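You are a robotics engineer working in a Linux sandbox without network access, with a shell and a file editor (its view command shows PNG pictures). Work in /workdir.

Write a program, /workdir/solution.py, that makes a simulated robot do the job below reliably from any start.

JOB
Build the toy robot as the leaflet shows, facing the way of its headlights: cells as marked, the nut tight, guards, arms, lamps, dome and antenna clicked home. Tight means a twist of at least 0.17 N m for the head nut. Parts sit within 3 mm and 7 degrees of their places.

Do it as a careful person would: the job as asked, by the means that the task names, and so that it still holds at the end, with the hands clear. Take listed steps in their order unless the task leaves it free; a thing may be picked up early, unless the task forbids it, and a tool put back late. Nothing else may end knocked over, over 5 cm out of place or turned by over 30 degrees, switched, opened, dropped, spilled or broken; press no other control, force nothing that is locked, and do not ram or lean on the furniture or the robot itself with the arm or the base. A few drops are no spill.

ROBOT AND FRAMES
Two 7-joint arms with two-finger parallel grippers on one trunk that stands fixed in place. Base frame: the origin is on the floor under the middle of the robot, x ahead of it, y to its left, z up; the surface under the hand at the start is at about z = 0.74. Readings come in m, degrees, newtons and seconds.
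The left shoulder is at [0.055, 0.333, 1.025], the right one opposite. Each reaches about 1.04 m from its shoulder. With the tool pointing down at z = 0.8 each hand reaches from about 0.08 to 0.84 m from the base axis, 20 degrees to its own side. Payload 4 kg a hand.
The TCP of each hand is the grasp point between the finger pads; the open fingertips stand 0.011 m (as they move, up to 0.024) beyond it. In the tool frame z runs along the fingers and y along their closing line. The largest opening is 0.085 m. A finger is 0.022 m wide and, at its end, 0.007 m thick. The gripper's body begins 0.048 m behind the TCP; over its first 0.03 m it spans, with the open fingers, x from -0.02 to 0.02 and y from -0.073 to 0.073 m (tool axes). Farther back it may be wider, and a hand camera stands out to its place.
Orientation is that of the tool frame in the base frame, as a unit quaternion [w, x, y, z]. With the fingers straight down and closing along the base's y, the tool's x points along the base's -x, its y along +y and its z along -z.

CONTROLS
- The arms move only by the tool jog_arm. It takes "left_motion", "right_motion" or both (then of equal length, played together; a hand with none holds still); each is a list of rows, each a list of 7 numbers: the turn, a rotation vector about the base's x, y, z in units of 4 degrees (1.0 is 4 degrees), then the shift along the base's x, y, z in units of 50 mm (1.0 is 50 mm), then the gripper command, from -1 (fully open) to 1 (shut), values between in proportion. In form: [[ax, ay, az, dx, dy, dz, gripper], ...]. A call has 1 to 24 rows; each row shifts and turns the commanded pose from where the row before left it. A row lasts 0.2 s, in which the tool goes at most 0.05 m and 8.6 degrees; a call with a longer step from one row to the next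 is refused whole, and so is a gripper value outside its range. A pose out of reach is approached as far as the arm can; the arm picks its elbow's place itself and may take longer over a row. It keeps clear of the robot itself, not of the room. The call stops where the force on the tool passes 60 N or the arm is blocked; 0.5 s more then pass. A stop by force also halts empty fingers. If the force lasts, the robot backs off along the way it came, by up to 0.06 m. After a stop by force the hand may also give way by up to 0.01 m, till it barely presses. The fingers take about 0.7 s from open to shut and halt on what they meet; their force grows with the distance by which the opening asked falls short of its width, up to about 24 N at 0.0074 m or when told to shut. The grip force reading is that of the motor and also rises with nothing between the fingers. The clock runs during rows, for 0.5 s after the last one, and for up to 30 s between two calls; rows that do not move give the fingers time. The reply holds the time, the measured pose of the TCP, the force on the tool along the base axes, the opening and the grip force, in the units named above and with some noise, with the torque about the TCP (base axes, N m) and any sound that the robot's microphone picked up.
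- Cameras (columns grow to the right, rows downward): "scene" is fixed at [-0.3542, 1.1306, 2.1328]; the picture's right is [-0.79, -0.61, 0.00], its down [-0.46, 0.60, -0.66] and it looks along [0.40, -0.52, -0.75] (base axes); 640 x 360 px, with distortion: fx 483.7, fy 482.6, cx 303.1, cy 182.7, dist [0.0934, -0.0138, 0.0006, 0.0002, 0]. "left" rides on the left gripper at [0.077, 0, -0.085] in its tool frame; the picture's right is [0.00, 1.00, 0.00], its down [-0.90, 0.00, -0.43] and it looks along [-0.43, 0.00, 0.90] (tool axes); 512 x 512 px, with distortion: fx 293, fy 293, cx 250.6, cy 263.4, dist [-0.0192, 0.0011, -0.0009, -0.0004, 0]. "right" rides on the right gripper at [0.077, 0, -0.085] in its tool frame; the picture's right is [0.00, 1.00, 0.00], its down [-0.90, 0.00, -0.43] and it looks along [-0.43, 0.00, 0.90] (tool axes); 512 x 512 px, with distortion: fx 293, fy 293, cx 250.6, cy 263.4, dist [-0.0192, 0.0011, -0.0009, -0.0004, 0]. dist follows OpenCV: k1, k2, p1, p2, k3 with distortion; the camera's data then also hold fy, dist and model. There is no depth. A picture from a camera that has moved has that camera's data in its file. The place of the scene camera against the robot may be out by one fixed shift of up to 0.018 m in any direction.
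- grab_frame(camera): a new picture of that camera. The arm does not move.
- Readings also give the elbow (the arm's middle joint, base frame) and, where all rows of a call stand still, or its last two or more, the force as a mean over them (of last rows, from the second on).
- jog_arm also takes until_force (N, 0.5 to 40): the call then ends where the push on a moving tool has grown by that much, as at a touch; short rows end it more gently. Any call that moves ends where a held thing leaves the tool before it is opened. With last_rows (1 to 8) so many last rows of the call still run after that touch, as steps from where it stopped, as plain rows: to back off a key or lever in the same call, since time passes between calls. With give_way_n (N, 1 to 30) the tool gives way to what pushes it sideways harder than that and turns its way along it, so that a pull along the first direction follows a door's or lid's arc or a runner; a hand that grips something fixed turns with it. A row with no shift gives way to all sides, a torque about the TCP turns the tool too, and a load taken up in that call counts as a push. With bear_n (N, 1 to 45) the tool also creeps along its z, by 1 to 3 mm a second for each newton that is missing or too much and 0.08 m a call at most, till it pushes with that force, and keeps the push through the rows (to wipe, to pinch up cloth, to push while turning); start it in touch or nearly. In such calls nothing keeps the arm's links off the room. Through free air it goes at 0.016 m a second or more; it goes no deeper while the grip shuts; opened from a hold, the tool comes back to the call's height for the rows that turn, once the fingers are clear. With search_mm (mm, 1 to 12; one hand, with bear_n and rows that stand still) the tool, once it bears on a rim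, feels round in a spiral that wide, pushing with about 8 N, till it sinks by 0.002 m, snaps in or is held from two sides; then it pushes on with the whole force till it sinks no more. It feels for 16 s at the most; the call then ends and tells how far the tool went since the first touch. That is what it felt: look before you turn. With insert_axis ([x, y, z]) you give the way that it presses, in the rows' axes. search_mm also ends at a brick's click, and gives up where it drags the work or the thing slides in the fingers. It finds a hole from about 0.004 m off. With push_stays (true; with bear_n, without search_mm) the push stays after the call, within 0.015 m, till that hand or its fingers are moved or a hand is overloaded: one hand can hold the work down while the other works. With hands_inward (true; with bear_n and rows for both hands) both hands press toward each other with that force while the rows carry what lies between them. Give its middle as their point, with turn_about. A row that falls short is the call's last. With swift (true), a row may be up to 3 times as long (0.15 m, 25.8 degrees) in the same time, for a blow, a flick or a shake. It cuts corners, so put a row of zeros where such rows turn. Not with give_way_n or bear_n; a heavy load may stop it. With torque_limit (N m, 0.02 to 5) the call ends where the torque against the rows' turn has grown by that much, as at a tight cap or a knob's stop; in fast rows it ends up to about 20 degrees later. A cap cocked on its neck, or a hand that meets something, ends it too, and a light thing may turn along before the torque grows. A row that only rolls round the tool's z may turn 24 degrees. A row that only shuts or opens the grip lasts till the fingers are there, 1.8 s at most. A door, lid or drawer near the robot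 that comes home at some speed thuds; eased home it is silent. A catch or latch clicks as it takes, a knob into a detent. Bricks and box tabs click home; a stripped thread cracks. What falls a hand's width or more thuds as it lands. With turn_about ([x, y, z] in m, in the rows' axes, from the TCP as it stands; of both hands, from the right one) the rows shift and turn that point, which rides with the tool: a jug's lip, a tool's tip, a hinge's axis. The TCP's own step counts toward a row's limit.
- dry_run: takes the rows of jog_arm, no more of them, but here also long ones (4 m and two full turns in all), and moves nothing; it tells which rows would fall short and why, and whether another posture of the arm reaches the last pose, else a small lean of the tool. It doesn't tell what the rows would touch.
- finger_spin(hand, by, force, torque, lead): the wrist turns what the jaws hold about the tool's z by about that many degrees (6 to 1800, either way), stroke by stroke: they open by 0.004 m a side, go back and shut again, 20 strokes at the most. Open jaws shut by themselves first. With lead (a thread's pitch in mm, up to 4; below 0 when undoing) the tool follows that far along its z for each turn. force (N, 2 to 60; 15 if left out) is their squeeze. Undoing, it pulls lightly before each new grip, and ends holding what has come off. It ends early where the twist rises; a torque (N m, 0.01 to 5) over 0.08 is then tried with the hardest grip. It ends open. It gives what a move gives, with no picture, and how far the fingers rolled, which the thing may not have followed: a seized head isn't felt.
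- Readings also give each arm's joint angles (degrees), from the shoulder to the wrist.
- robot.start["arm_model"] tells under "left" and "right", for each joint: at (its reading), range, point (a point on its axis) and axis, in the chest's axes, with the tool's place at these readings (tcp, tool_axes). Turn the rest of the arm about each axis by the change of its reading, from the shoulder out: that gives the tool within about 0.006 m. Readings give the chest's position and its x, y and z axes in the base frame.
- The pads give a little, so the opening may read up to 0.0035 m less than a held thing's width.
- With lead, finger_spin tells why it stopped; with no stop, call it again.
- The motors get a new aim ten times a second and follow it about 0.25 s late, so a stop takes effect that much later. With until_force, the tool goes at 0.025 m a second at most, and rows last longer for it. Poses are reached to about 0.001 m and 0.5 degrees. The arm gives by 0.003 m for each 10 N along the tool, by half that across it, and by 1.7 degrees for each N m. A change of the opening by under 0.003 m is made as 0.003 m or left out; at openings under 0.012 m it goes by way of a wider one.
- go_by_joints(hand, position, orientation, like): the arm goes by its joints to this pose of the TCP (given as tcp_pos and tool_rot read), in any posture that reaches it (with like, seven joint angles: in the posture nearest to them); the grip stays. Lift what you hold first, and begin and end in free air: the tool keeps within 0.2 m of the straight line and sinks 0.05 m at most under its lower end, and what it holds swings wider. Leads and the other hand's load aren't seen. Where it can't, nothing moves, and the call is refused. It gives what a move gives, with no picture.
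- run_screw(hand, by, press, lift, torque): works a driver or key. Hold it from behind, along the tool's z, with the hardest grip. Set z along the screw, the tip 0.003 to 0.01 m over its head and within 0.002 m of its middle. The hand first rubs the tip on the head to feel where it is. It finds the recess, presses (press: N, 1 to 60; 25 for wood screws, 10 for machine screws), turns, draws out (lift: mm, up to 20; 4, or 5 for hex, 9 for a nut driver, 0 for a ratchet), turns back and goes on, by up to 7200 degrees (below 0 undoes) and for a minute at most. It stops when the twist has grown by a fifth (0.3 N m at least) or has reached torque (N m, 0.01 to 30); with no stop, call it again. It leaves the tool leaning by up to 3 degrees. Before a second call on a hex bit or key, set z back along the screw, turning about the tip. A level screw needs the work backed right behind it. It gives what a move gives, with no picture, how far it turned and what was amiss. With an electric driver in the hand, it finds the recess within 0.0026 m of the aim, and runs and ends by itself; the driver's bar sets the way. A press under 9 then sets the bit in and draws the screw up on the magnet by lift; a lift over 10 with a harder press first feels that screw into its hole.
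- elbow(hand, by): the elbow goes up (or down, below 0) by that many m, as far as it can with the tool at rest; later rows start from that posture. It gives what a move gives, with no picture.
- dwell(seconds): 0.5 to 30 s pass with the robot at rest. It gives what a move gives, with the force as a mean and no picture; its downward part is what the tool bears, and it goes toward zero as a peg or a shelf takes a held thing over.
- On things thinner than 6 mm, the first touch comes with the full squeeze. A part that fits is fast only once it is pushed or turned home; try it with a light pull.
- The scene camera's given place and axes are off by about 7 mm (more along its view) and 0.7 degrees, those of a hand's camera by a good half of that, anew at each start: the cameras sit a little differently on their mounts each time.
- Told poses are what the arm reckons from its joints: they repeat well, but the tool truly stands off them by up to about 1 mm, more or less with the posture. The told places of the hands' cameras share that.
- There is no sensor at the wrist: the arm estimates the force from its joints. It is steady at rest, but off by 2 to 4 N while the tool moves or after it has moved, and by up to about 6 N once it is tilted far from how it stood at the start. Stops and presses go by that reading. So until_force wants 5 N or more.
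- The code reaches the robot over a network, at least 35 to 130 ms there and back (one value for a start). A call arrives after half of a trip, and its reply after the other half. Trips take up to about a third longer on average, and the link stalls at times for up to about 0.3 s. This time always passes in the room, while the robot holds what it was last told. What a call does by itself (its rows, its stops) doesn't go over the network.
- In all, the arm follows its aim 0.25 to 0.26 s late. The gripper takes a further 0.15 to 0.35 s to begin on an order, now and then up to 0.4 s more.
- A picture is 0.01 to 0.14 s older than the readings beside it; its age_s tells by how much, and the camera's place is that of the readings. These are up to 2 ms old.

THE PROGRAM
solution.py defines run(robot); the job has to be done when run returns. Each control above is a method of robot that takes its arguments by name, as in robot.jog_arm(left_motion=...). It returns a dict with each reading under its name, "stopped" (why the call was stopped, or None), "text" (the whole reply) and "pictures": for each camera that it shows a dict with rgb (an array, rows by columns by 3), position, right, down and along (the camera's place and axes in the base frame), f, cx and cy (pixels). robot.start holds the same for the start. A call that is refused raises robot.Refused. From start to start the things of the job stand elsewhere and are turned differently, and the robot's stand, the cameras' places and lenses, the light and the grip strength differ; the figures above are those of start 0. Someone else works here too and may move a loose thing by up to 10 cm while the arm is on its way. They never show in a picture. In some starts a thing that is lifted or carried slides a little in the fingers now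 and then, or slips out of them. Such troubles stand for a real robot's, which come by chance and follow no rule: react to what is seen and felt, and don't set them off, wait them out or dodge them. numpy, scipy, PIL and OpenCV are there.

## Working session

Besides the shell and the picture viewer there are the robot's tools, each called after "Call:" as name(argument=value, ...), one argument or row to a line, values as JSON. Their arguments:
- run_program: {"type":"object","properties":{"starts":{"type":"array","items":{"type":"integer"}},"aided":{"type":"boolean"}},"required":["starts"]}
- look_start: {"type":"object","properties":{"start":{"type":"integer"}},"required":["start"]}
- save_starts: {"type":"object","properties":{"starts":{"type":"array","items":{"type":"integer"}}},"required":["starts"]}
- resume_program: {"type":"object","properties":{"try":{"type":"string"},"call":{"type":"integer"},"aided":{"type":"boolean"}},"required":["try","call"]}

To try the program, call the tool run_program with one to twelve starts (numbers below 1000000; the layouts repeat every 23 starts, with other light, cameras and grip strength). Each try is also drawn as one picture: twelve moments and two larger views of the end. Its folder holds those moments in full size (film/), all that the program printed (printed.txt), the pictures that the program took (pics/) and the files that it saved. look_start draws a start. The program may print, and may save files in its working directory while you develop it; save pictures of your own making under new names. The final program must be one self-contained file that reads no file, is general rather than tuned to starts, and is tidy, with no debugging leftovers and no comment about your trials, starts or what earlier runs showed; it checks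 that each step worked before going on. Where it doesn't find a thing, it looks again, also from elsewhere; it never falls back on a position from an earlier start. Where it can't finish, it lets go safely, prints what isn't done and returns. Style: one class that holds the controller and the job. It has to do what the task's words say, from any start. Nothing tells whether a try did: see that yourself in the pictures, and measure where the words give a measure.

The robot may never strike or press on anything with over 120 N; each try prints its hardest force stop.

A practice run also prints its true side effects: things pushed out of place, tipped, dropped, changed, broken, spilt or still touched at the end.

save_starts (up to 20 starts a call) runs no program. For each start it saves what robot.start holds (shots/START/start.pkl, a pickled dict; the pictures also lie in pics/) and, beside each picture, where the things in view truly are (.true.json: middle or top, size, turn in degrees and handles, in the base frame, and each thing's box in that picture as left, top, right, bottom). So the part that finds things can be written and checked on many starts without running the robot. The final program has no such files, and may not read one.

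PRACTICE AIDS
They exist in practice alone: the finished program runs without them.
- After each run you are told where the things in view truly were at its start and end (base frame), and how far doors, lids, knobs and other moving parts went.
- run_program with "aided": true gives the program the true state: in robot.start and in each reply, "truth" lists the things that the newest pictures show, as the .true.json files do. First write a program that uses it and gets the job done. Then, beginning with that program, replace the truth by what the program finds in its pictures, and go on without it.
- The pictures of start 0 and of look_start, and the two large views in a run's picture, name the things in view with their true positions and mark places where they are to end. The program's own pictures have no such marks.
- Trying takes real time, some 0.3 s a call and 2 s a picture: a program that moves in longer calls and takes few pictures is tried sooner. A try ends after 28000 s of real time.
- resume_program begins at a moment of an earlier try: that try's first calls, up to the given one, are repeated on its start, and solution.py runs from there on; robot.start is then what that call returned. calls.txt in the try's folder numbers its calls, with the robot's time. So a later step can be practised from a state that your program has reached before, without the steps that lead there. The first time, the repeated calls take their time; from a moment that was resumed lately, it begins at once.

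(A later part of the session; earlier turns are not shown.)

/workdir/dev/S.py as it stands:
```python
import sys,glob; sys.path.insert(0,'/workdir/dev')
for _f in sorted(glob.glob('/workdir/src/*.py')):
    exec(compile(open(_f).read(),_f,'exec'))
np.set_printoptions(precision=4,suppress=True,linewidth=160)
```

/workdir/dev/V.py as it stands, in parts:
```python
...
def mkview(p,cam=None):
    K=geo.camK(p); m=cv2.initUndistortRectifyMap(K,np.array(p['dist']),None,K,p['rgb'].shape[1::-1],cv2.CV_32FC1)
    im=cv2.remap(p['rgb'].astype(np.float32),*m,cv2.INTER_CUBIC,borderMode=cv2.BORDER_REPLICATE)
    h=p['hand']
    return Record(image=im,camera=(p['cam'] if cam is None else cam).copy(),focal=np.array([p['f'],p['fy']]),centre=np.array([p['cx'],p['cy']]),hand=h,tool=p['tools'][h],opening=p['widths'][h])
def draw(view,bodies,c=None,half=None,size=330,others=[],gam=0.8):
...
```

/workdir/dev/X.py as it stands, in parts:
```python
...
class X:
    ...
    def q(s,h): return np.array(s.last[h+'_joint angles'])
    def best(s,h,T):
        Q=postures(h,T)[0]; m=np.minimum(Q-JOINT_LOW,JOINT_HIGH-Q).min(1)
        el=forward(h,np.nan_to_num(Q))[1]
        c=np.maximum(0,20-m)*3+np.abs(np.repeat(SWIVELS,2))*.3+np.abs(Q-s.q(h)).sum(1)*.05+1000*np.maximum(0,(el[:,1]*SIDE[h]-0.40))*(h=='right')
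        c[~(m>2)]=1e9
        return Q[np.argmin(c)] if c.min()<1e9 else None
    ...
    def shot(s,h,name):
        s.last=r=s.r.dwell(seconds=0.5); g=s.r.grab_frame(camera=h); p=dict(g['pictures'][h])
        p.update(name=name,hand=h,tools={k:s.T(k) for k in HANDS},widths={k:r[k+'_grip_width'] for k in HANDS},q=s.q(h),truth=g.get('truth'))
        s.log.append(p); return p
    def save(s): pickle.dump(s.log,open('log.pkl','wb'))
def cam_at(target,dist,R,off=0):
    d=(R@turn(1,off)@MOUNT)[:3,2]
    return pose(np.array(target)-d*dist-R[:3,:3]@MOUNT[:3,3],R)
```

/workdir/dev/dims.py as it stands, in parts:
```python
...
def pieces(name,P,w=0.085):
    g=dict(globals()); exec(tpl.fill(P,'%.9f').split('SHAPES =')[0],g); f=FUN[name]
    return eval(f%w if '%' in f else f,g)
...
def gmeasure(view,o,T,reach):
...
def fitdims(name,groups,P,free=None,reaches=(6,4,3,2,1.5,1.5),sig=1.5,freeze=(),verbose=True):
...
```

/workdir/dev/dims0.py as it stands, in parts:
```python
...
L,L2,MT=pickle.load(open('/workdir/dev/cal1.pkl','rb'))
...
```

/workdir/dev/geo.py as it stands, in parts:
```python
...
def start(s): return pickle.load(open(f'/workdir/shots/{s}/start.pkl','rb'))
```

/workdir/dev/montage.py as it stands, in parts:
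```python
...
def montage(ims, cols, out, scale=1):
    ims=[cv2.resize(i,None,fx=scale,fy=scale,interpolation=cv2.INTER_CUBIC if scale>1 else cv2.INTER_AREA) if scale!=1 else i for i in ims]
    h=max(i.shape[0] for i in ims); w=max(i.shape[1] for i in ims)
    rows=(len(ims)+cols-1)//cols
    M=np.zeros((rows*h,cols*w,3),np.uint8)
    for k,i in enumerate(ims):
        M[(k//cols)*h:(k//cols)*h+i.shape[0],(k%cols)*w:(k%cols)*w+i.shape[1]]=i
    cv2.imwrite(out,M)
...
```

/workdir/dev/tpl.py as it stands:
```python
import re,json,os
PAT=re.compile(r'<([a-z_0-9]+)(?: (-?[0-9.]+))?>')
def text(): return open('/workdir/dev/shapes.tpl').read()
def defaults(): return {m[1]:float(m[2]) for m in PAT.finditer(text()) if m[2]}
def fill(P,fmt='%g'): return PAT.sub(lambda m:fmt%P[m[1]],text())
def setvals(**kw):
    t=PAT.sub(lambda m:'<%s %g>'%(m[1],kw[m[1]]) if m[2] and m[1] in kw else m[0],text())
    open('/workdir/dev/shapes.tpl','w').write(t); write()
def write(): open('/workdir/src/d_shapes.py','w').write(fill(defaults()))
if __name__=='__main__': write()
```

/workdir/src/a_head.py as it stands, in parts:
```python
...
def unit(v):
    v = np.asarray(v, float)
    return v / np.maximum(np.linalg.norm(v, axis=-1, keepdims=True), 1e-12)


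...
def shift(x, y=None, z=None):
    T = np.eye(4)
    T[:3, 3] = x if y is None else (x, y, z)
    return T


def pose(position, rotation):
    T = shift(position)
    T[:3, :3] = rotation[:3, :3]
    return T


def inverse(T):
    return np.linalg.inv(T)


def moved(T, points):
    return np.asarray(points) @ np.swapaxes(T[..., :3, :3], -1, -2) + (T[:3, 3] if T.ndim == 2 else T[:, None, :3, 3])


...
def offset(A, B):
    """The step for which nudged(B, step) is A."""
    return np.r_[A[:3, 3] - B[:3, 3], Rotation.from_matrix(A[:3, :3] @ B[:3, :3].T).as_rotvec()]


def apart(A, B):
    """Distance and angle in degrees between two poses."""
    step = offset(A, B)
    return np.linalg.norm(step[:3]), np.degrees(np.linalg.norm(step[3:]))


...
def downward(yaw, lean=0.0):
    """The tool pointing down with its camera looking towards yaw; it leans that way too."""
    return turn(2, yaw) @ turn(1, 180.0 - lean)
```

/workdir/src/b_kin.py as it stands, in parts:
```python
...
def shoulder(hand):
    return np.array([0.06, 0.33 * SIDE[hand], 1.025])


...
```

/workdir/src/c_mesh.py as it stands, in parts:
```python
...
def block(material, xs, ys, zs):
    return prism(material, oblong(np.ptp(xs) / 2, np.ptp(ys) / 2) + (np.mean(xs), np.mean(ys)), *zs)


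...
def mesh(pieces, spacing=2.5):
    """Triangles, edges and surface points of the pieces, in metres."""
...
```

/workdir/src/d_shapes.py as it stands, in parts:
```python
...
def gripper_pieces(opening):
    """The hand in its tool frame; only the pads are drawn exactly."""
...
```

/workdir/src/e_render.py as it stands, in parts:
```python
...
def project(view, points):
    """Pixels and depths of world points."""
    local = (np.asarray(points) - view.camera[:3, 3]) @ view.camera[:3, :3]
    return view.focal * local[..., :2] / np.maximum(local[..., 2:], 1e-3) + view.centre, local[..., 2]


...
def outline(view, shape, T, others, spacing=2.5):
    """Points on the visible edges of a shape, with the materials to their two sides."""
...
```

View /workdir/view/a.png

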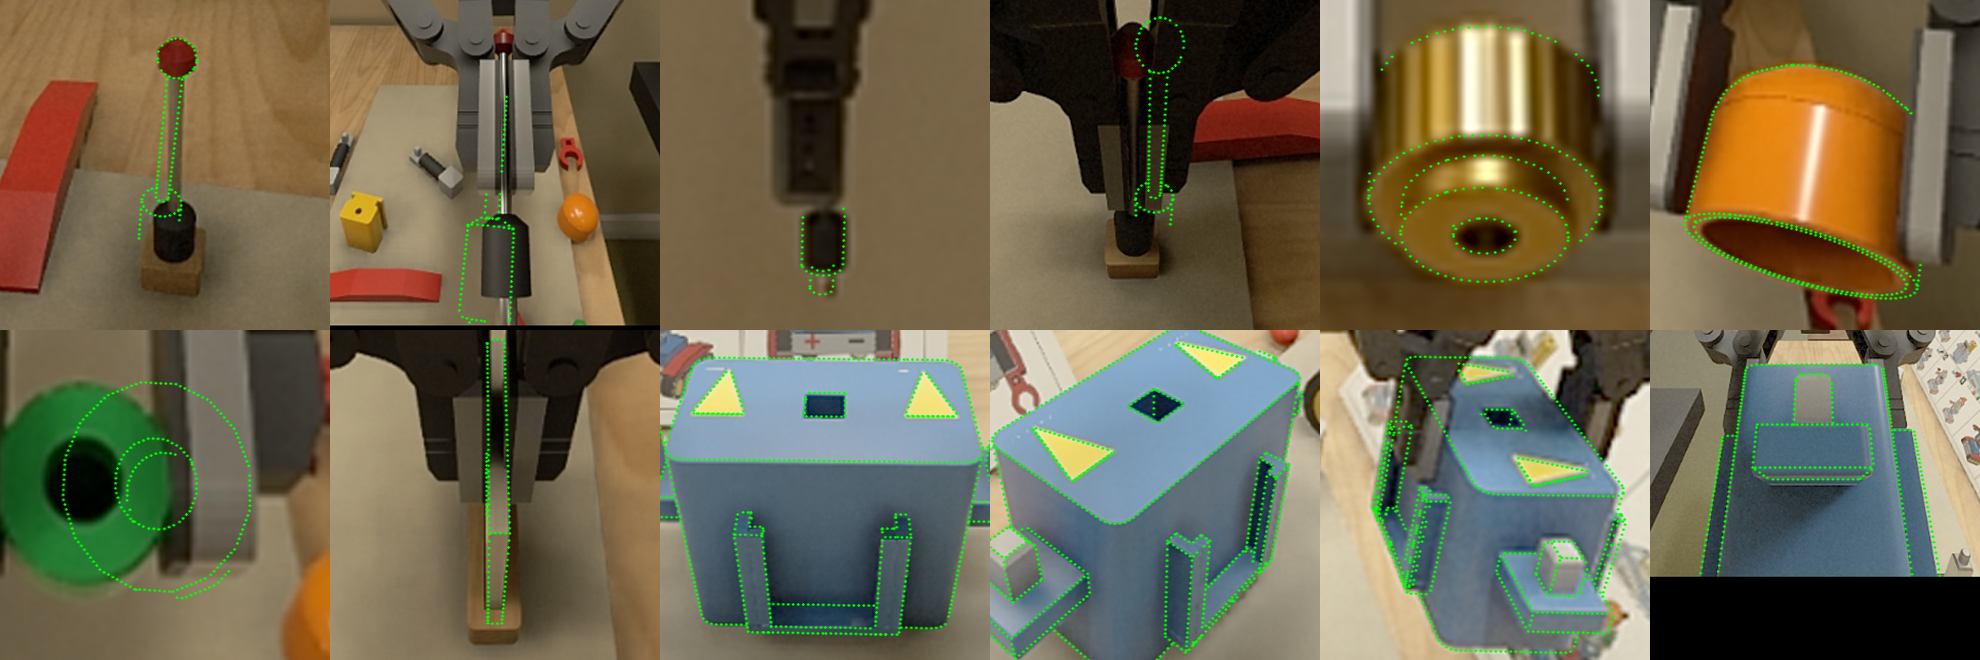

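```bash
cd /workdir/dev; python3 - <<'E'
from dims import *
tpl.setvals(i_bz=83,i_br=5.2,i_r=6.5,i_t=28,u_s=8.7,d_i=18.5,d_r=20.8,d_w=21,d_h=13,m_i=3,m_w=12,m_h=7.3)
P=tpl.defaults(); ims=[]
def held(n,i0,i1,T): return L2[i1]['tools']['right']@inverse(L2[i0]['tools']['right'])@T
def other(i): return [(mesh(gripper_pieces(L2[i]['widths']['right'])),L2[i]['tools']['right'])]
T=at(0.413,-0.352,0.748,0); T2=at(0.4115,-0.3555,0.748,0)
G=[[T,[mkview(L[19])],[.01,.01,1e-5,.03,.03,.01],[(mesh(block('hand',(-8,8),(-8,8),(0,9))),T)],False],[held('',25,27,at(0.414,-0.352,0.748,0)),[mkview(L2[27])],[.002]*3+[.01]*3,other(27),False]]
for g,(c,i) in zip(G,(((0,0,.02),0),((0,0,.02),1))):
    v=g[1][0]; best=[]
    for dx in np.arange(-8,8.1,1):
      for dy in np.arange(-8,8.1,1):
        Tt=shift(v.camera[:3,:3]@np.array([dx,dy,0])*MM)@g[0]; o=outline(v,SHAPES['antenna'],g[0],g[3],3)
        tgt,w=gmeasure(v,o,Tt,2); r=np.sum((tgt-project(v,moved(Tt,o.points))[0])*o.normal,1); best.append((np.sum(w/(1+r**2)),dx,dy))
    _,dx,dy=max(best); g[0]=shift(v.camera[:3,:3]@np.array([dx,dy,0])*MM)@g[0]
G[0][2]=[.01,.01,.002,.03,.03,.01]
P=fitdims('antenna',G,P,reaches=(4,3,2,1.5))
for g in G: ims.append(draw(g[1][0],[(mesh(pieces('antenna',P)),g[0])],others=g[3],size=400,half=.06))
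montage(ims,2,'../view/a.png')
E
cd ..; cat > solution.py <<'E'
import sys; sys.path.insert(0,'/workdir/dev')
from X import *
def run(robot):
    x=X(robot); t=time.time(); moves=[]
    for h in HANDS:
        p=dict(robot.start['pictures'][h]); p.update(name='start',hand=h,tools={k:x.T(k) for k in HANDS},widths={k:.085 for k in HANDS},q=x.q(h),truth=robot.start['truth']); x.log.append(p)
    B=[np.array(k['centre']) for k in robot.start['truth'] if 'base' in k['name']][0]
    def go(**goal):
        D={h:offset(T,x.T(h)) for h,T in goal.items()}
        n=int(max(max(np.ceil(np.linalg.norm(d[:3])/0.045),np.ceil(np.degrees(np.linalg.norm(d[3:]))/8)) for d in D.values()))
        q0={h:x.q(h) for h in goal}; t0=x.last['time']; w0=time.time()
        x.last=robot.jog_arm(**{h+'_motion':[list(np.degrees(d[3:])/n/4)+list(d[:3]/n/.05)+[-1]]*n for h,d in D.items()})
        for h in goal: moves.append((h,q0[h],D[h],x.q(h),n,x.last['time']-t0,time.time()-w0))
        if x.last['stopped'] or max(apart(x.T(h),T)[0] for h,T in goal.items())>.003: print('short',x.last['stopped'],{h:apart(x.T(h),T) for h,T in goal.items()})
    z=1.06
    go(left=pose([.45,.5,z],downward(90)),right=pose([.45,-.26,z],downward(-90)))
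    x.shot('left','survey'); x.shot('right','survey')
    go(right=pose([.45,.0,z],downward(-90))); x.shot('right','survey')
    def view(h,yaw,lean):
        T=cam_at([B[0],B[1],.80],0.33,downward(yaw,lean),12)
        s=shoulder(h); w=T[:3,3]-.31*T[:3,2]-s; over=np.linalg.norm(w)-.69
        if over>0: T[:2,3]-=unit(w[:2])*over*1.1
        return T
    go(right=view('right',-60,5)); x.shot('right','base')
    go(right=view('right',10,20)); x.shot('right','base')
    go(right=pose([.38,-.27,1.1],downward(-30)),left=pose([.45,.25,z],downward(90))); x.shot('left','survey')
    go(left=view('left',60,5)); x.shot('left','base')
    go(left=view('left',-10,20)); x.shot('left','base')
    print('wall',round(time.time()-t),round(t)%10000,x.last['time']); x.save(); pickle.dump(moves,open('moves.pkl','wb'))
E
```

```text
antenna rms 0.17 i_p=2.80(0.2) i_0=1.00(1.5) i_f=10.22(0.9) i_r=6.68 i_t=28.52(0.9) i_br=4.84(0.2) i_bz=83.07(1.0) [(array([ 0.409 , -0.3479,  0.7454]), np.float64(0.0))]
```

View /workdir/view/a.png

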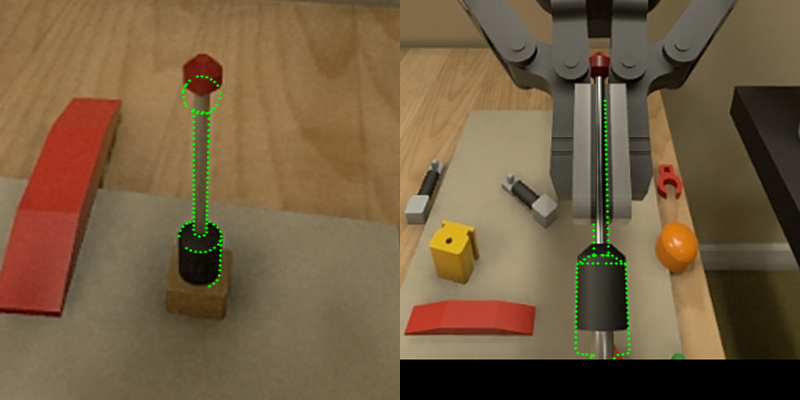

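Call:
run_program(
  starts=[23,25,26,27],
  aided=true,
)

```text
start 23: the program ran to its end; ended at 20 s after 23 calls; force stops 0; side effects: none; picture: runs/007_start23/film.png
truly, at the start (base frame, m): robot drive base middle [0.458, 0.123, 0.857], turned -3.0 degrees; round cell middle [0.269, 0.569, 0.761], turned 95.0 degrees; round cell middle [0.371, 0.311, 0.761], turned 41.0 degrees; battery cover middle [0.379, 0.505, 0.765], turned -73.0 degrees; waist ring middle [0.483, 0.588, 0.753], turned -32.0 degrees; robot torso middle [0.453, 0.33, 0.782], turned -90.0 degrees; chest panel middle [0.273, 0.3, 0.775], turned -90.0 degrees; robot backpack middle [0.387, -0.044, 0.773], turned -173.0 degrees; neck ring middle [0.321, 0.13, 0.754], turned -94.0 degrees; robot head middle [0.502, 0.464, 0.77], turned -10.0 degrees; robot claw middle [0.522, -0.247, 0.753], turned -46.0 degrees; robot claw middle [0.354, -0.141, 0.754], turned -163.0 degrees; track guard middle [0.312, 0.011, 0.754], turned 94.0 degrees; track guard middle [0.504, -0.106, 0.754], turned -163.0 degrees; head nut middle [0.225, 0.302, 0.749], turned 122.0 degrees; robot arm middle [0.226, -0.108, 0.757], turned -21.0 degrees
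truly, at the end (base frame, m): robot drive base middle [0.458, 0.123, 0.857], turned -3.0 degrees; round cell middle [0.269, 0.569, 0.761], turned 95.0 degrees; round cell middle [0.371, 0.311, 0.761], turned 41.0 degrees; battery cover middle [0.379, 0.505, 0.765], turned -73.0 degrees; waist ring middle [0.483, 0.588, 0.753], turned -32.0 degrees; robot torso middle [0.453, 0.33, 0.782], turned -90.0 degrees; chest panel middle [0.273, 0.3, 0.775], turned -90.0 degrees; robot backpack middle [0.387, -0.044, 0.773], turned -173.0 degrees; neck ring middle [0.321, 0.13, 0.754], turned -94.0 degrees; robot head middle [0.502, 0.464, 0.77], turned -10.0 degrees; robot claw middle [0.522, -0.247, 0.753], turned -46.0 degrees; robot claw middle [0.354, -0.141, 0.754], turned -163.0 degrees; track guard middle [0.312, 0.011, 0.754], turned 94.0 degrees; track guard middle [0.504, -0.106, 0.754], turned -163.0 degrees; head nut middle [0.225, 0.302, 0.749], turned 122.0 degrees; robot arm middle [0.226, -0.108, 0.757], turned -21.0 degrees
short None {'left': (np.float64(0.009146584061823206), np.float64(12.34088018018535)), 'right': (np.float64(0.02022918683486806), np.float64(7.546247589609661))}
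short None {'right': (np.float64(0.047831164147556955), np.float64(10.778454195165116))}
short None {'right': (np.float64(0.07249946943963095), np.float64(81.25235774658252))}
short None {'right': (np.float64(0.32699856268797267), np.float64(35.36711102572586)), 'left': (np.float64(0.23456005627557305), np.float64(12.348827217751086))}
short None {'left': (np.float64(0.3546663731564775), np.float64(17.17594026599167))}
short None {'left': (np.float64(0.330724856484115), np.float64(88.26730362618788))}
wall 28 5315 20.0

start 25: the program ran to its end; ended at 22 s after 23 calls; force stops 0; side effects: none; picture: runs/007_start25/film.png
truly, at the start (base frame, m): robot drive base middle [0.631, 0.188, 0.857], turned 90.0 degrees; round cell middle [0.381, 0.584, 0.753], turned -145.0 degrees; round cell middle [0.389, 0.408, 0.761], turned 148.0 degrees; battery cover middle [0.486, 0.534, 0.765], turned 4.0 degrees; waist ring middle [0.509, 0.261, 0.757], turned -166.0 degrees; robot torso middle [0.629, 0.314, 0.782], turned 14.0 degrees; chest panel middle [0.423, 0.3, 0.775], turned -90.0 degrees; robot backpack middle [0.58, -0.281, 0.773], turned -123.0 degrees; neck ring middle [0.381, 0.282, 0.752], turned 142.0 degrees; robot head middle [0.562, 0.443, 0.77], turned -23.0 degrees; robot claw middle [0.518, -0.177, 0.754], turned 70.0 degrees; robot claw middle [0.671, 0.002, 0.753], turned -104.0 degrees; track guard middle [0.42, 0.076, 0.754], turned -38.0 degrees; track guard middle [0.567, -0.01, 0.754], turned 154.0 degrees; head nut middle [0.665, 0.429, 0.757], turned -81.0 degrees; robot arm middle [0.598, -0.12, 0.759], turned -90.0 degrees
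truly, at the end (base frame, m): robot drive base middle [0.631, 0.188, 0.857], turned 90.0 degrees; round cell middle [0.381, 0.584, 0.753], turned -145.0 degrees; round cell middle [0.389, 0.408, 0.761], turned 148.0 degrees; battery cover middle [0.486, 0.534, 0.765], turned 4.0 degrees; waist ring middle [0.509, 0.261, 0.757], turned -166.0 degrees; robot torso middle [0.629, 0.314, 0.782], turned 14.0 degrees; chest panel middle [0.423, 0.3, 0.775], turned -90.0 degrees; robot backpack middle [0.58, -0.281, 0.773], turned -123.0 degrees; neck ring middle [0.381, 0.282, 0.752], turned 142.0 degrees; robot head middle [0.562, 0.443, 0.77], turned -23.0 degrees; robot claw middle [0.518, -0.177, 0.754], turned 70.0 degrees; robot claw middle [0.671, 0.002, 0.753], turned -104.0 degrees; track guard middle [0.42, 0.076, 0.754], turned -38.0 degrees; track guard middle [0.567, -0.01, 0.754], turned 154.0 degrees; head nut middle [0.665, 0.429, 0.757], turned -81.0 degrees; robot arm middle [0.598, -0.12, 0.759], turned -90.0 degrees
short None {'left': (np.float64(0.009468896451012655), np.float64(12.342999906051881)), 'right': (np.float64(0.015161794089091182), np.float64(7.546247589609661))}
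short None {'right': (np.float64(0.07701167974720398), np.float64(52.81389172232993))}
short None {'right': (np.float64(0.36625932070051137), np.float64(13.737759417014962)), 'left': (np.float64(0.23654887444247116), np.float64(12.341410146844654))}
short None {'left': (np.float64(0.3495842835895536), np.float64(17.511412645200963))}
wall 29 5316 22.3

start 26: the program ran to its end; ended at 26 s after 23 calls; force stops 0; side effects: none; picture: runs/007_start26/film.png
truly, at the start (base frame, m): robot drive base middle [0.633, 0.058, 0.857], turned 92.0 degrees; round cell middle [0.369, 0.329, 0.753], turned -86.0 degrees; round cell middle [0.618, 0.363, 0.761], turned -178.0 degrees; battery cover middle [0.445, 0.442, 0.763], turned -60.0 degrees; waist ring middle [0.567, 0.427, 0.755], turned -148.0 degrees; robot torso middle [0.637, 0.248, 0.782], turned 176.0 degrees; chest panel middle [0.423, 0.15, 0.775], turned -90.0 degrees; robot backpack middle [0.588, -0.262, 0.773], turned 104.0 degrees; neck ring middle [0.431, 0.329, 0.754], turned 12.0 degrees; robot head middle [0.51, 0.192, 0.77], turned -117.0 degrees; robot claw middle [0.395, 0.052, 0.754], turned -148.0 degrees; robot claw middle [0.37, -0.197, 0.746], turned -157.0 degrees; track guard middle [0.588, -0.14, 0.754], turned -90.0 degrees; track guard middle [0.588, -0.2, 0.754], turned -90.0 degrees; head nut middle [0.451, -0.043, 0.757], turned 25.0 degrees; robot arm middle [0.693, -0.368, 0.75], turned 100.0 degrees
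truly, at the end (base frame, m): robot drive base middle [0.633, 0.058, 0.857], turned 92.0 degrees; round cell middle [0.369, 0.329, 0.753], turned -86.0 degrees; round cell middle [0.618, 0.363, 0.761], turned -178.0 degrees; battery cover middle [0.445, 0.442, 0.763], turned -60.0 degrees; waist ring middle [0.567, 0.427, 0.755], turned -148.0 degrees; robot torso middle [0.637, 0.248, 0.782], turned 176.0 degrees; chest panel middle [0.423, 0.15, 0.775], turned -90.0 degrees; robot backpack middle [0.588, -0.262, 0.773], turned 104.0 degrees; neck ring middle [0.431, 0.329, 0.754], turned 12.0 degrees; robot head middle [0.51, 0.192, 0.77], turned -117.0 degrees; robot claw middle [0.395, 0.052, 0.754], turned -148.0 degrees; robot claw middle [0.37, -0.197, 0.746], turned -157.0 degrees; track guard middle [0.588, -0.14, 0.754], turned -90.0 degrees; track guard middle [0.588, -0.2, 0.754], turned -90.0 degrees; head nut middle [0.451, -0.043, 0.757], turned 25.0 degrees; robot arm middle [0.693, -0.368, 0.75], turned 100.0 degrees
wall 33 5316 25.8

start 27: the program ran to its end; ended at 25 s after 23 calls; force stops 0; side effects: none; picture: runs/007_start27/film.png
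truly, at the start (base frame, m): robot drive base middle [0.492, 0.079, 0.857], turned 141.0 degrees; round cell middle [0.303, 0.614, 0.753], turned 44.0 degrees; round cell middle [0.326, 0.365, 0.761], turned -90.0 degrees; battery cover middle [0.435, 0.418, 0.765], turned 76.0 degrees; waist ring middle [0.403, 0.33, 0.757], turned -90.0 degrees; robot torso middle [0.534, 0.297, 0.782], turned 161.0 degrees; chest panel middle [0.323, 0.25, 0.775], turned -90.0 degrees; robot backpack middle [0.316, -0.292, 0.773], turned -27.0 degrees; neck ring middle [0.299, 0.008, 0.754], turned 112.0 degrees; robot head middle [0.513, 0.44, 0.77], turned -90.0 degrees; robot claw middle [0.352, -0.024, 0.754], turned -4.0 degrees; robot claw middle [0.352, -0.084, 0.754], turned -76.0 degrees; track guard middle [0.337, -0.215, 0.754], turned -79.0 degrees; track guard middle [0.485, -0.352, 0.753], turned 57.0 degrees; head nut middle [0.328, 0.13, 0.757], turned 22.0 degrees; robot arm middle [0.578, -0.122, 0.757], turned -22.0 degrees
truly, at the end (base frame, m): robot drive base middle [0.492, 0.079, 0.857], turned 141.0 degrees; round cell middle [0.303, 0.614, 0.753], turned 44.0 degrees; round cell middle [0.326, 0.365, 0.761], turned -90.0 degrees; battery cover middle [0.435, 0.418, 0.765], turned 76.0 degrees; waist ring middle [0.403, 0.33, 0.757], turned -90.0 degrees; robot torso middle [0.534, 0.297, 0.782], turned 161.0 degrees; chest panel middle [0.323, 0.25, 0.775], turned -90.0 degrees; robot backpack middle [0.316, -0.292, 0.773], turned -27.0 degrees; neck ring middle [0.299, 0.008, 0.754], turned 112.0 degrees; robot head middle [0.513, 0.44, 0.77], turned -90.0 degrees; robot claw middle [0.352, -0.024, 0.754], turned -4.0 degrees; robot claw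 middle [0.352, -0.084, 0.754], turned -76.0 degrees; track guard middle [0.337, -0.215, 0.754], turned -79.0 degrees; track guard middle [0.485, -0.352, 0.753], turned 57.0 degrees; head nut middle [0.328, 0.13, 0.757], turned 22.0 degrees; robot arm middle [0.578, -0.122, 0.757], turned -22.0 degrees
wall 33 5316 25.0
```

```bash
cd /workdir && ls -la . src dev runs | head -120 && cat src/a_head.py src/b_kin.py
```

```text
.:
total 40
drwxr-xr-x  9 agent agent 4096 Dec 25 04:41 .
drwxr-xr-x 22 root  root  4096 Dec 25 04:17 ..
drwxr-xr-x  3 agent agent 4096 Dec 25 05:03 dev
drwxr-xr-x  2 agent agent 4096 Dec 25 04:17 pics
drwxr-xr-x 10 agent agent 4096 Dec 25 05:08 runs
drwxr-xr-x 25 agent agent 4096 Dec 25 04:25 shots
-rw-r--r--  1 agent agent 1970 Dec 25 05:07 solution.py
drwxr-xr-x  2 agent agent 4096 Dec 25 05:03 src
drwxr-xr-x  3 agent agent 4096 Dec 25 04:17 start0
drwxr-xr-x  2 agent agent 4096 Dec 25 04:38 view

dev:
total 85600
drwxr-xr-x 3 agent agent     4096 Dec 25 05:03 .
drwxr-xr-x 9 agent agent     4096 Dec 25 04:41 ..
-rw-r--r-- 1 agent agent      207 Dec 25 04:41 S.py
-rw-r--r-- 1 agent agent     1314 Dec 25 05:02 V.py
-rw-r--r-- 1 agent agent     2402 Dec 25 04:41 X.py
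drwxr-xr-x 2 agent agent     4096 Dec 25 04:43 __pycache__
-rw-r--r-- 1 agent agent     2496 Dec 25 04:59 ba.py
-rw-r--r-- 1 agent agent      295 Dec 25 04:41 build.py
-rw-r--r-- 1 agent agent 87558477 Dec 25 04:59 cal1.pkl
-rw-r--r-- 1 agent agent      400 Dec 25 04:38 crops.py
-rw-r--r-- 1 agent agent     5972 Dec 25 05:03 dims.py
-rw-r--r-- 1 agent agent     1497 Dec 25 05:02 dims0.py
-rw-r--r-- 1 agent agent     7299 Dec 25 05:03 dims1.pkl
-rw-r--r-- 1 agent agent      979 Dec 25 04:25 geo.py
-rw-r--r-- 1 agent agent     1615 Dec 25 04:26 lib.py
-rw-r--r-- 1 agent agent      643 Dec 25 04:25 montage.py
-rw-r--r-- 1 agent agent     1185 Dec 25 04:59 ortho.py
-rw-r--r-- 1 agent agent     9198 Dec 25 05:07 shapes.tpl
-rw-r--r-- 1 agent agent      446 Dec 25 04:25 tab.py
-rw-r--r-- 1 agent agent      547 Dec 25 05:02 tpl.py

runs:
total 40
drwxr-xr-x 10 agent agent 4096 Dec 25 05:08 .
drwxr-xr-x  9 agent agent 4096 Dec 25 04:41 ..
drwxr-xr-x  4 agent agent 4096 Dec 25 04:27 003_start0
drwxr-xr-x  4 agent agent 4096 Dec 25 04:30 004_start1
drwxr-xr-x  4 agent agent 4096 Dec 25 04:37 005_start1
drwxr-xr-x  4 agent agent 4096 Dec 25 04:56 006_start1
drwxr-xr-x  4 agent agent 4096 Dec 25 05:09 007_start23
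drwxr-xr-x  4 agent agent 4096 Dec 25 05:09 007_start25
drwxr-xr-x  4 agent agent 4096 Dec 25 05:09 007_start26
drwxr-xr-x  4 agent agent 4096 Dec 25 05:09 007_start27

src:
total 40
drwxr-xr-x 2 agent agent 4096 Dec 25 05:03 .
drwxr-xr-x 9 agent agent 4096 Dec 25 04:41 ..
-rw-r--r-- 1 agent agent 2450 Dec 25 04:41 a_head.py
-rw-r--r-- 1 agent agent 3023 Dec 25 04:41 b_kin.py
-rw-r--r-- 1 agent agent 5070 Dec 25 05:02 c_mesh.py
-rw-r--r-- 1 agent agent 7723 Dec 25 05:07 d_shapes.py
-rw-r--r-- 1 agent agent 6181 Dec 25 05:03 e_render.py
"""Builds the toy robot of the leaflet with two arms and their hand cameras."""
import itertools
from types import SimpleNamespace as Record

import cv2
import numpy as np
from scipy import ndimage
from scipy.spatial.transform import Rotation

MM = 0.001
UP = np.array([0.0, 0.0, 1.0])
HANDS = ("left", "right")


# ---------------------------------------------------------------- rigid poses (4 x 4, metres)

def unit(v):
    v = np.asarray(v, float)
    return v / np.maximum(np.linalg.norm(v, axis=-1, keepdims=True), 1e-12)


def turn(axis, degrees):
    """Pose(s) turned about the coordinate axis 0, 1 or 2."""
    a = np.radians(degrees)
    T = np.tile(np.eye(4), np.shape(a) + (1, 1))
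    i, j = (axis + 1) % 3, (axis + 2) % 3
    T[..., i, i] = T[..., j, j] = np.cos(a)
    T[..., j, i], T[..., i, j] = np.sin(a), -np.sin(a)
    return T


def shift(x, y=None, z=None):
    T = np.eye(4)
    T[:3, 3] = x if y is None else (x, y, z)
    return T


def pose(position, rotation):
    T = shift(position)
    T[:3, :3] = rotation[:3, :3]
    return T


def inverse(T):
    return np.linalg.inv(T)


def moved(T, points):
    return np.asarray(points) @ np.swapaxes(T[..., :3, :3], -1, -2) + (T[:3, 3] if T.ndim == 2 else T[:, None, :3, 3])


def twist(step):
    """The pose of a shift and a rotation vector."""
    return pose(step[:3], Rotation.from_rotvec(step[3:]).as_matrix())


def nudged(T, step):
    """T shifted, and turned about its own origin, along the world's axes."""
    return pose(T[:3, 3] + step[:3], Rotation.from_rotvec(step[3:]).as_matrix() @ T[:3, :3])


def offset(A, B):
    """The step for which nudged(B, step) is A."""
    return np.r_[A[:3, 3] - B[:3, 3], Rotation.from_matrix(A[:3, :3] @ B[:3, :3].T).as_rotvec()]


def apart(A, B):
    """Distance and angle in degrees between two poses."""
    step = offset(A, B)
    return np.linalg.norm(step[:3]), np.degrees(np.linalg.norm(step[3:]))


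def angle(a, b):
    return np.degrees(np.arccos(np.clip(np.sum(unit(a) * unit(b), axis=-1), -1, 1)))


def aligning(a, b):
    """The least turn that takes direction a to direction b."""
    return pose(np.zeros(3), Rotation.align_vectors([unit(b)], [unit(a)])[0].as_matrix())


def heading(T):
    return np.degrees(np.arctan2(T[1, 0], T[0, 0]))


def downward(yaw, lean=0.0):
    """The tool pointing down with its camera looking towards yaw; it leans that way too."""
    return turn(2, yaw) @ turn(1, 180.0 - lean)


# ---------------------------------------------------------------- the arms' kinematics

SIDE = {"left": 1.0, "right": -1.0}
JOINT_LOW = np.array([-175.0, -126.0, -175.0, 2.0, -175.0, -117.0, -175.0])
JOINT_HIGH = np.array([175.0, 126.0, 175.0, 145.0, 175.0, 117.0, 175.0])
UPPER_ARM, FOREARM, WRIST_TO_TCP = 0.4208, 0.3143, 0.3095
SWIVELS = np.arange(-75.0, 76.0, 15.0)


def shoulder(hand):
    return np.array([0.06, 0.33 * SIDE[hand], 1.025])


def joint_signs(hand):
    s = SIDE[hand]
    return np.array([-s, 1, s, 1, s, 1, s])


def forward(hand, joints):
    """Tool poses, elbows and wrists for rows of joint angles."""
    s = SIDE[hand]
    a = np.atleast_2d(joints) * joint_signs(hand)
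    T = shift(shoulder(hand)) @ turn(2, a[:, 0]) @ turn(1, a[:, 1]) @ shift(0, 0.0117 * s, 0) @ turn(2, a[:, 2])
    T = T @ shift(0, 0, UPPER_ARM) @ turn(1, a[:, 3])
    elbow = T[:, :3, 3]
    T = T @ shift(0, -0.0129 * s, FOREARM) @ turn(2, a[:, 4]) @ turn(1, a[:, 5])
    return T @ shift(0, 0, WRIST_TO_TCP) @ turn(2, a[:, 6] + 180), elbow, T[:, :3, 3]


def postures(hand, tools):
    """Joint angles [pose, elbow swivel and wrist flip, joint] that reach the poses; NaN if none."""
    tools = np.repeat(np.reshape(tools, (-1, 4, 4)), len(SWIVELS), axis=0)
    swivel = np.radians(np.tile(SWIVELS, len(tools) // len(SWIVELS)))[:, None]
    wrist = tools[:, :3, 3] - WRIST_TO_TCP * tools[:, :3, 2]
    aim = wrist - shoulder(hand)
    for _ in range(3):
        reach = np.linalg.norm(aim, axis=1, keepdims=True)
        along = aim / reach
        across = unit(np.cross(UP, along))
        out = np.cos(swivel) * np.cross(along, across) + np.sin(swivel) * across
        cosine = (UPPER_ARM ** 2 + reach ** 2 - FOREARM ** 2) / (2 * UPPER_ARM * reach)
        near = np.clip(cosine, -0.9999, 0.9999)
        upper = near * along + np.sqrt(1 - near ** 2) * out
        fore = unit(aim - UPPER_ARM * upper)
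        a = np.zeros((len(tools), 7))
        back = np.where(np.sum(upper[:, :2] * along[:, :2], axis=1) < -0.05, -1.0, 1.0)
        a[:, 0] = np.degrees(np.arctan2(back * upper[:, 1], back * upper[:, 0]))
        a[:, 1] = back * np.degrees(np.arccos(upper[:, 2]))
        R = turn(2, a[:, 0]) @ turn(1, a[:, 1])
        local = np.einsum("nji,nj->ni", R[:, :3, :3], fore)
        a[:, 2] = np.degrees(np.arctan2(local[:, 1], local[:, 0]))
        a[:, 3] = np.degrees(np.arccos(np.clip(local[:, 2], -1, 1)))
        aim = aim + wrist - forward(hand, a * joint_signs(hand))[2]
    R = np.swapaxes((R @ turn(2, a[:, 2]) @ turn(1, a[:, 3]))[:, :3, :3], 1, 2) @ tools[:, :3, :3]
    a[:, 4] = np.degrees(np.arctan2(R[:, 1, 2], R[:, 0, 2]))
    a[:, 5] = np.degrees(np.arccos(np.clip(R[:, 2, 2], -1, 1)))
    a[:, 6] = np.degrees(np.arctan2(-R[:, 2, 1], R[:, 2, 0]))
    a[np.abs(cosine[:, 0]) > 0.9999] = np.nan
    flipped = a * [1, 1, 1, 1, 1, -1, 1] + [0, 0, 0, 0, 180, 0, 180]
    both = (np.stack([a, flipped], axis=1) * joint_signs(hand) + 180) % 360 - 180
    return both.reshape(-1, 2 * len(SWIVELS), 7)
```

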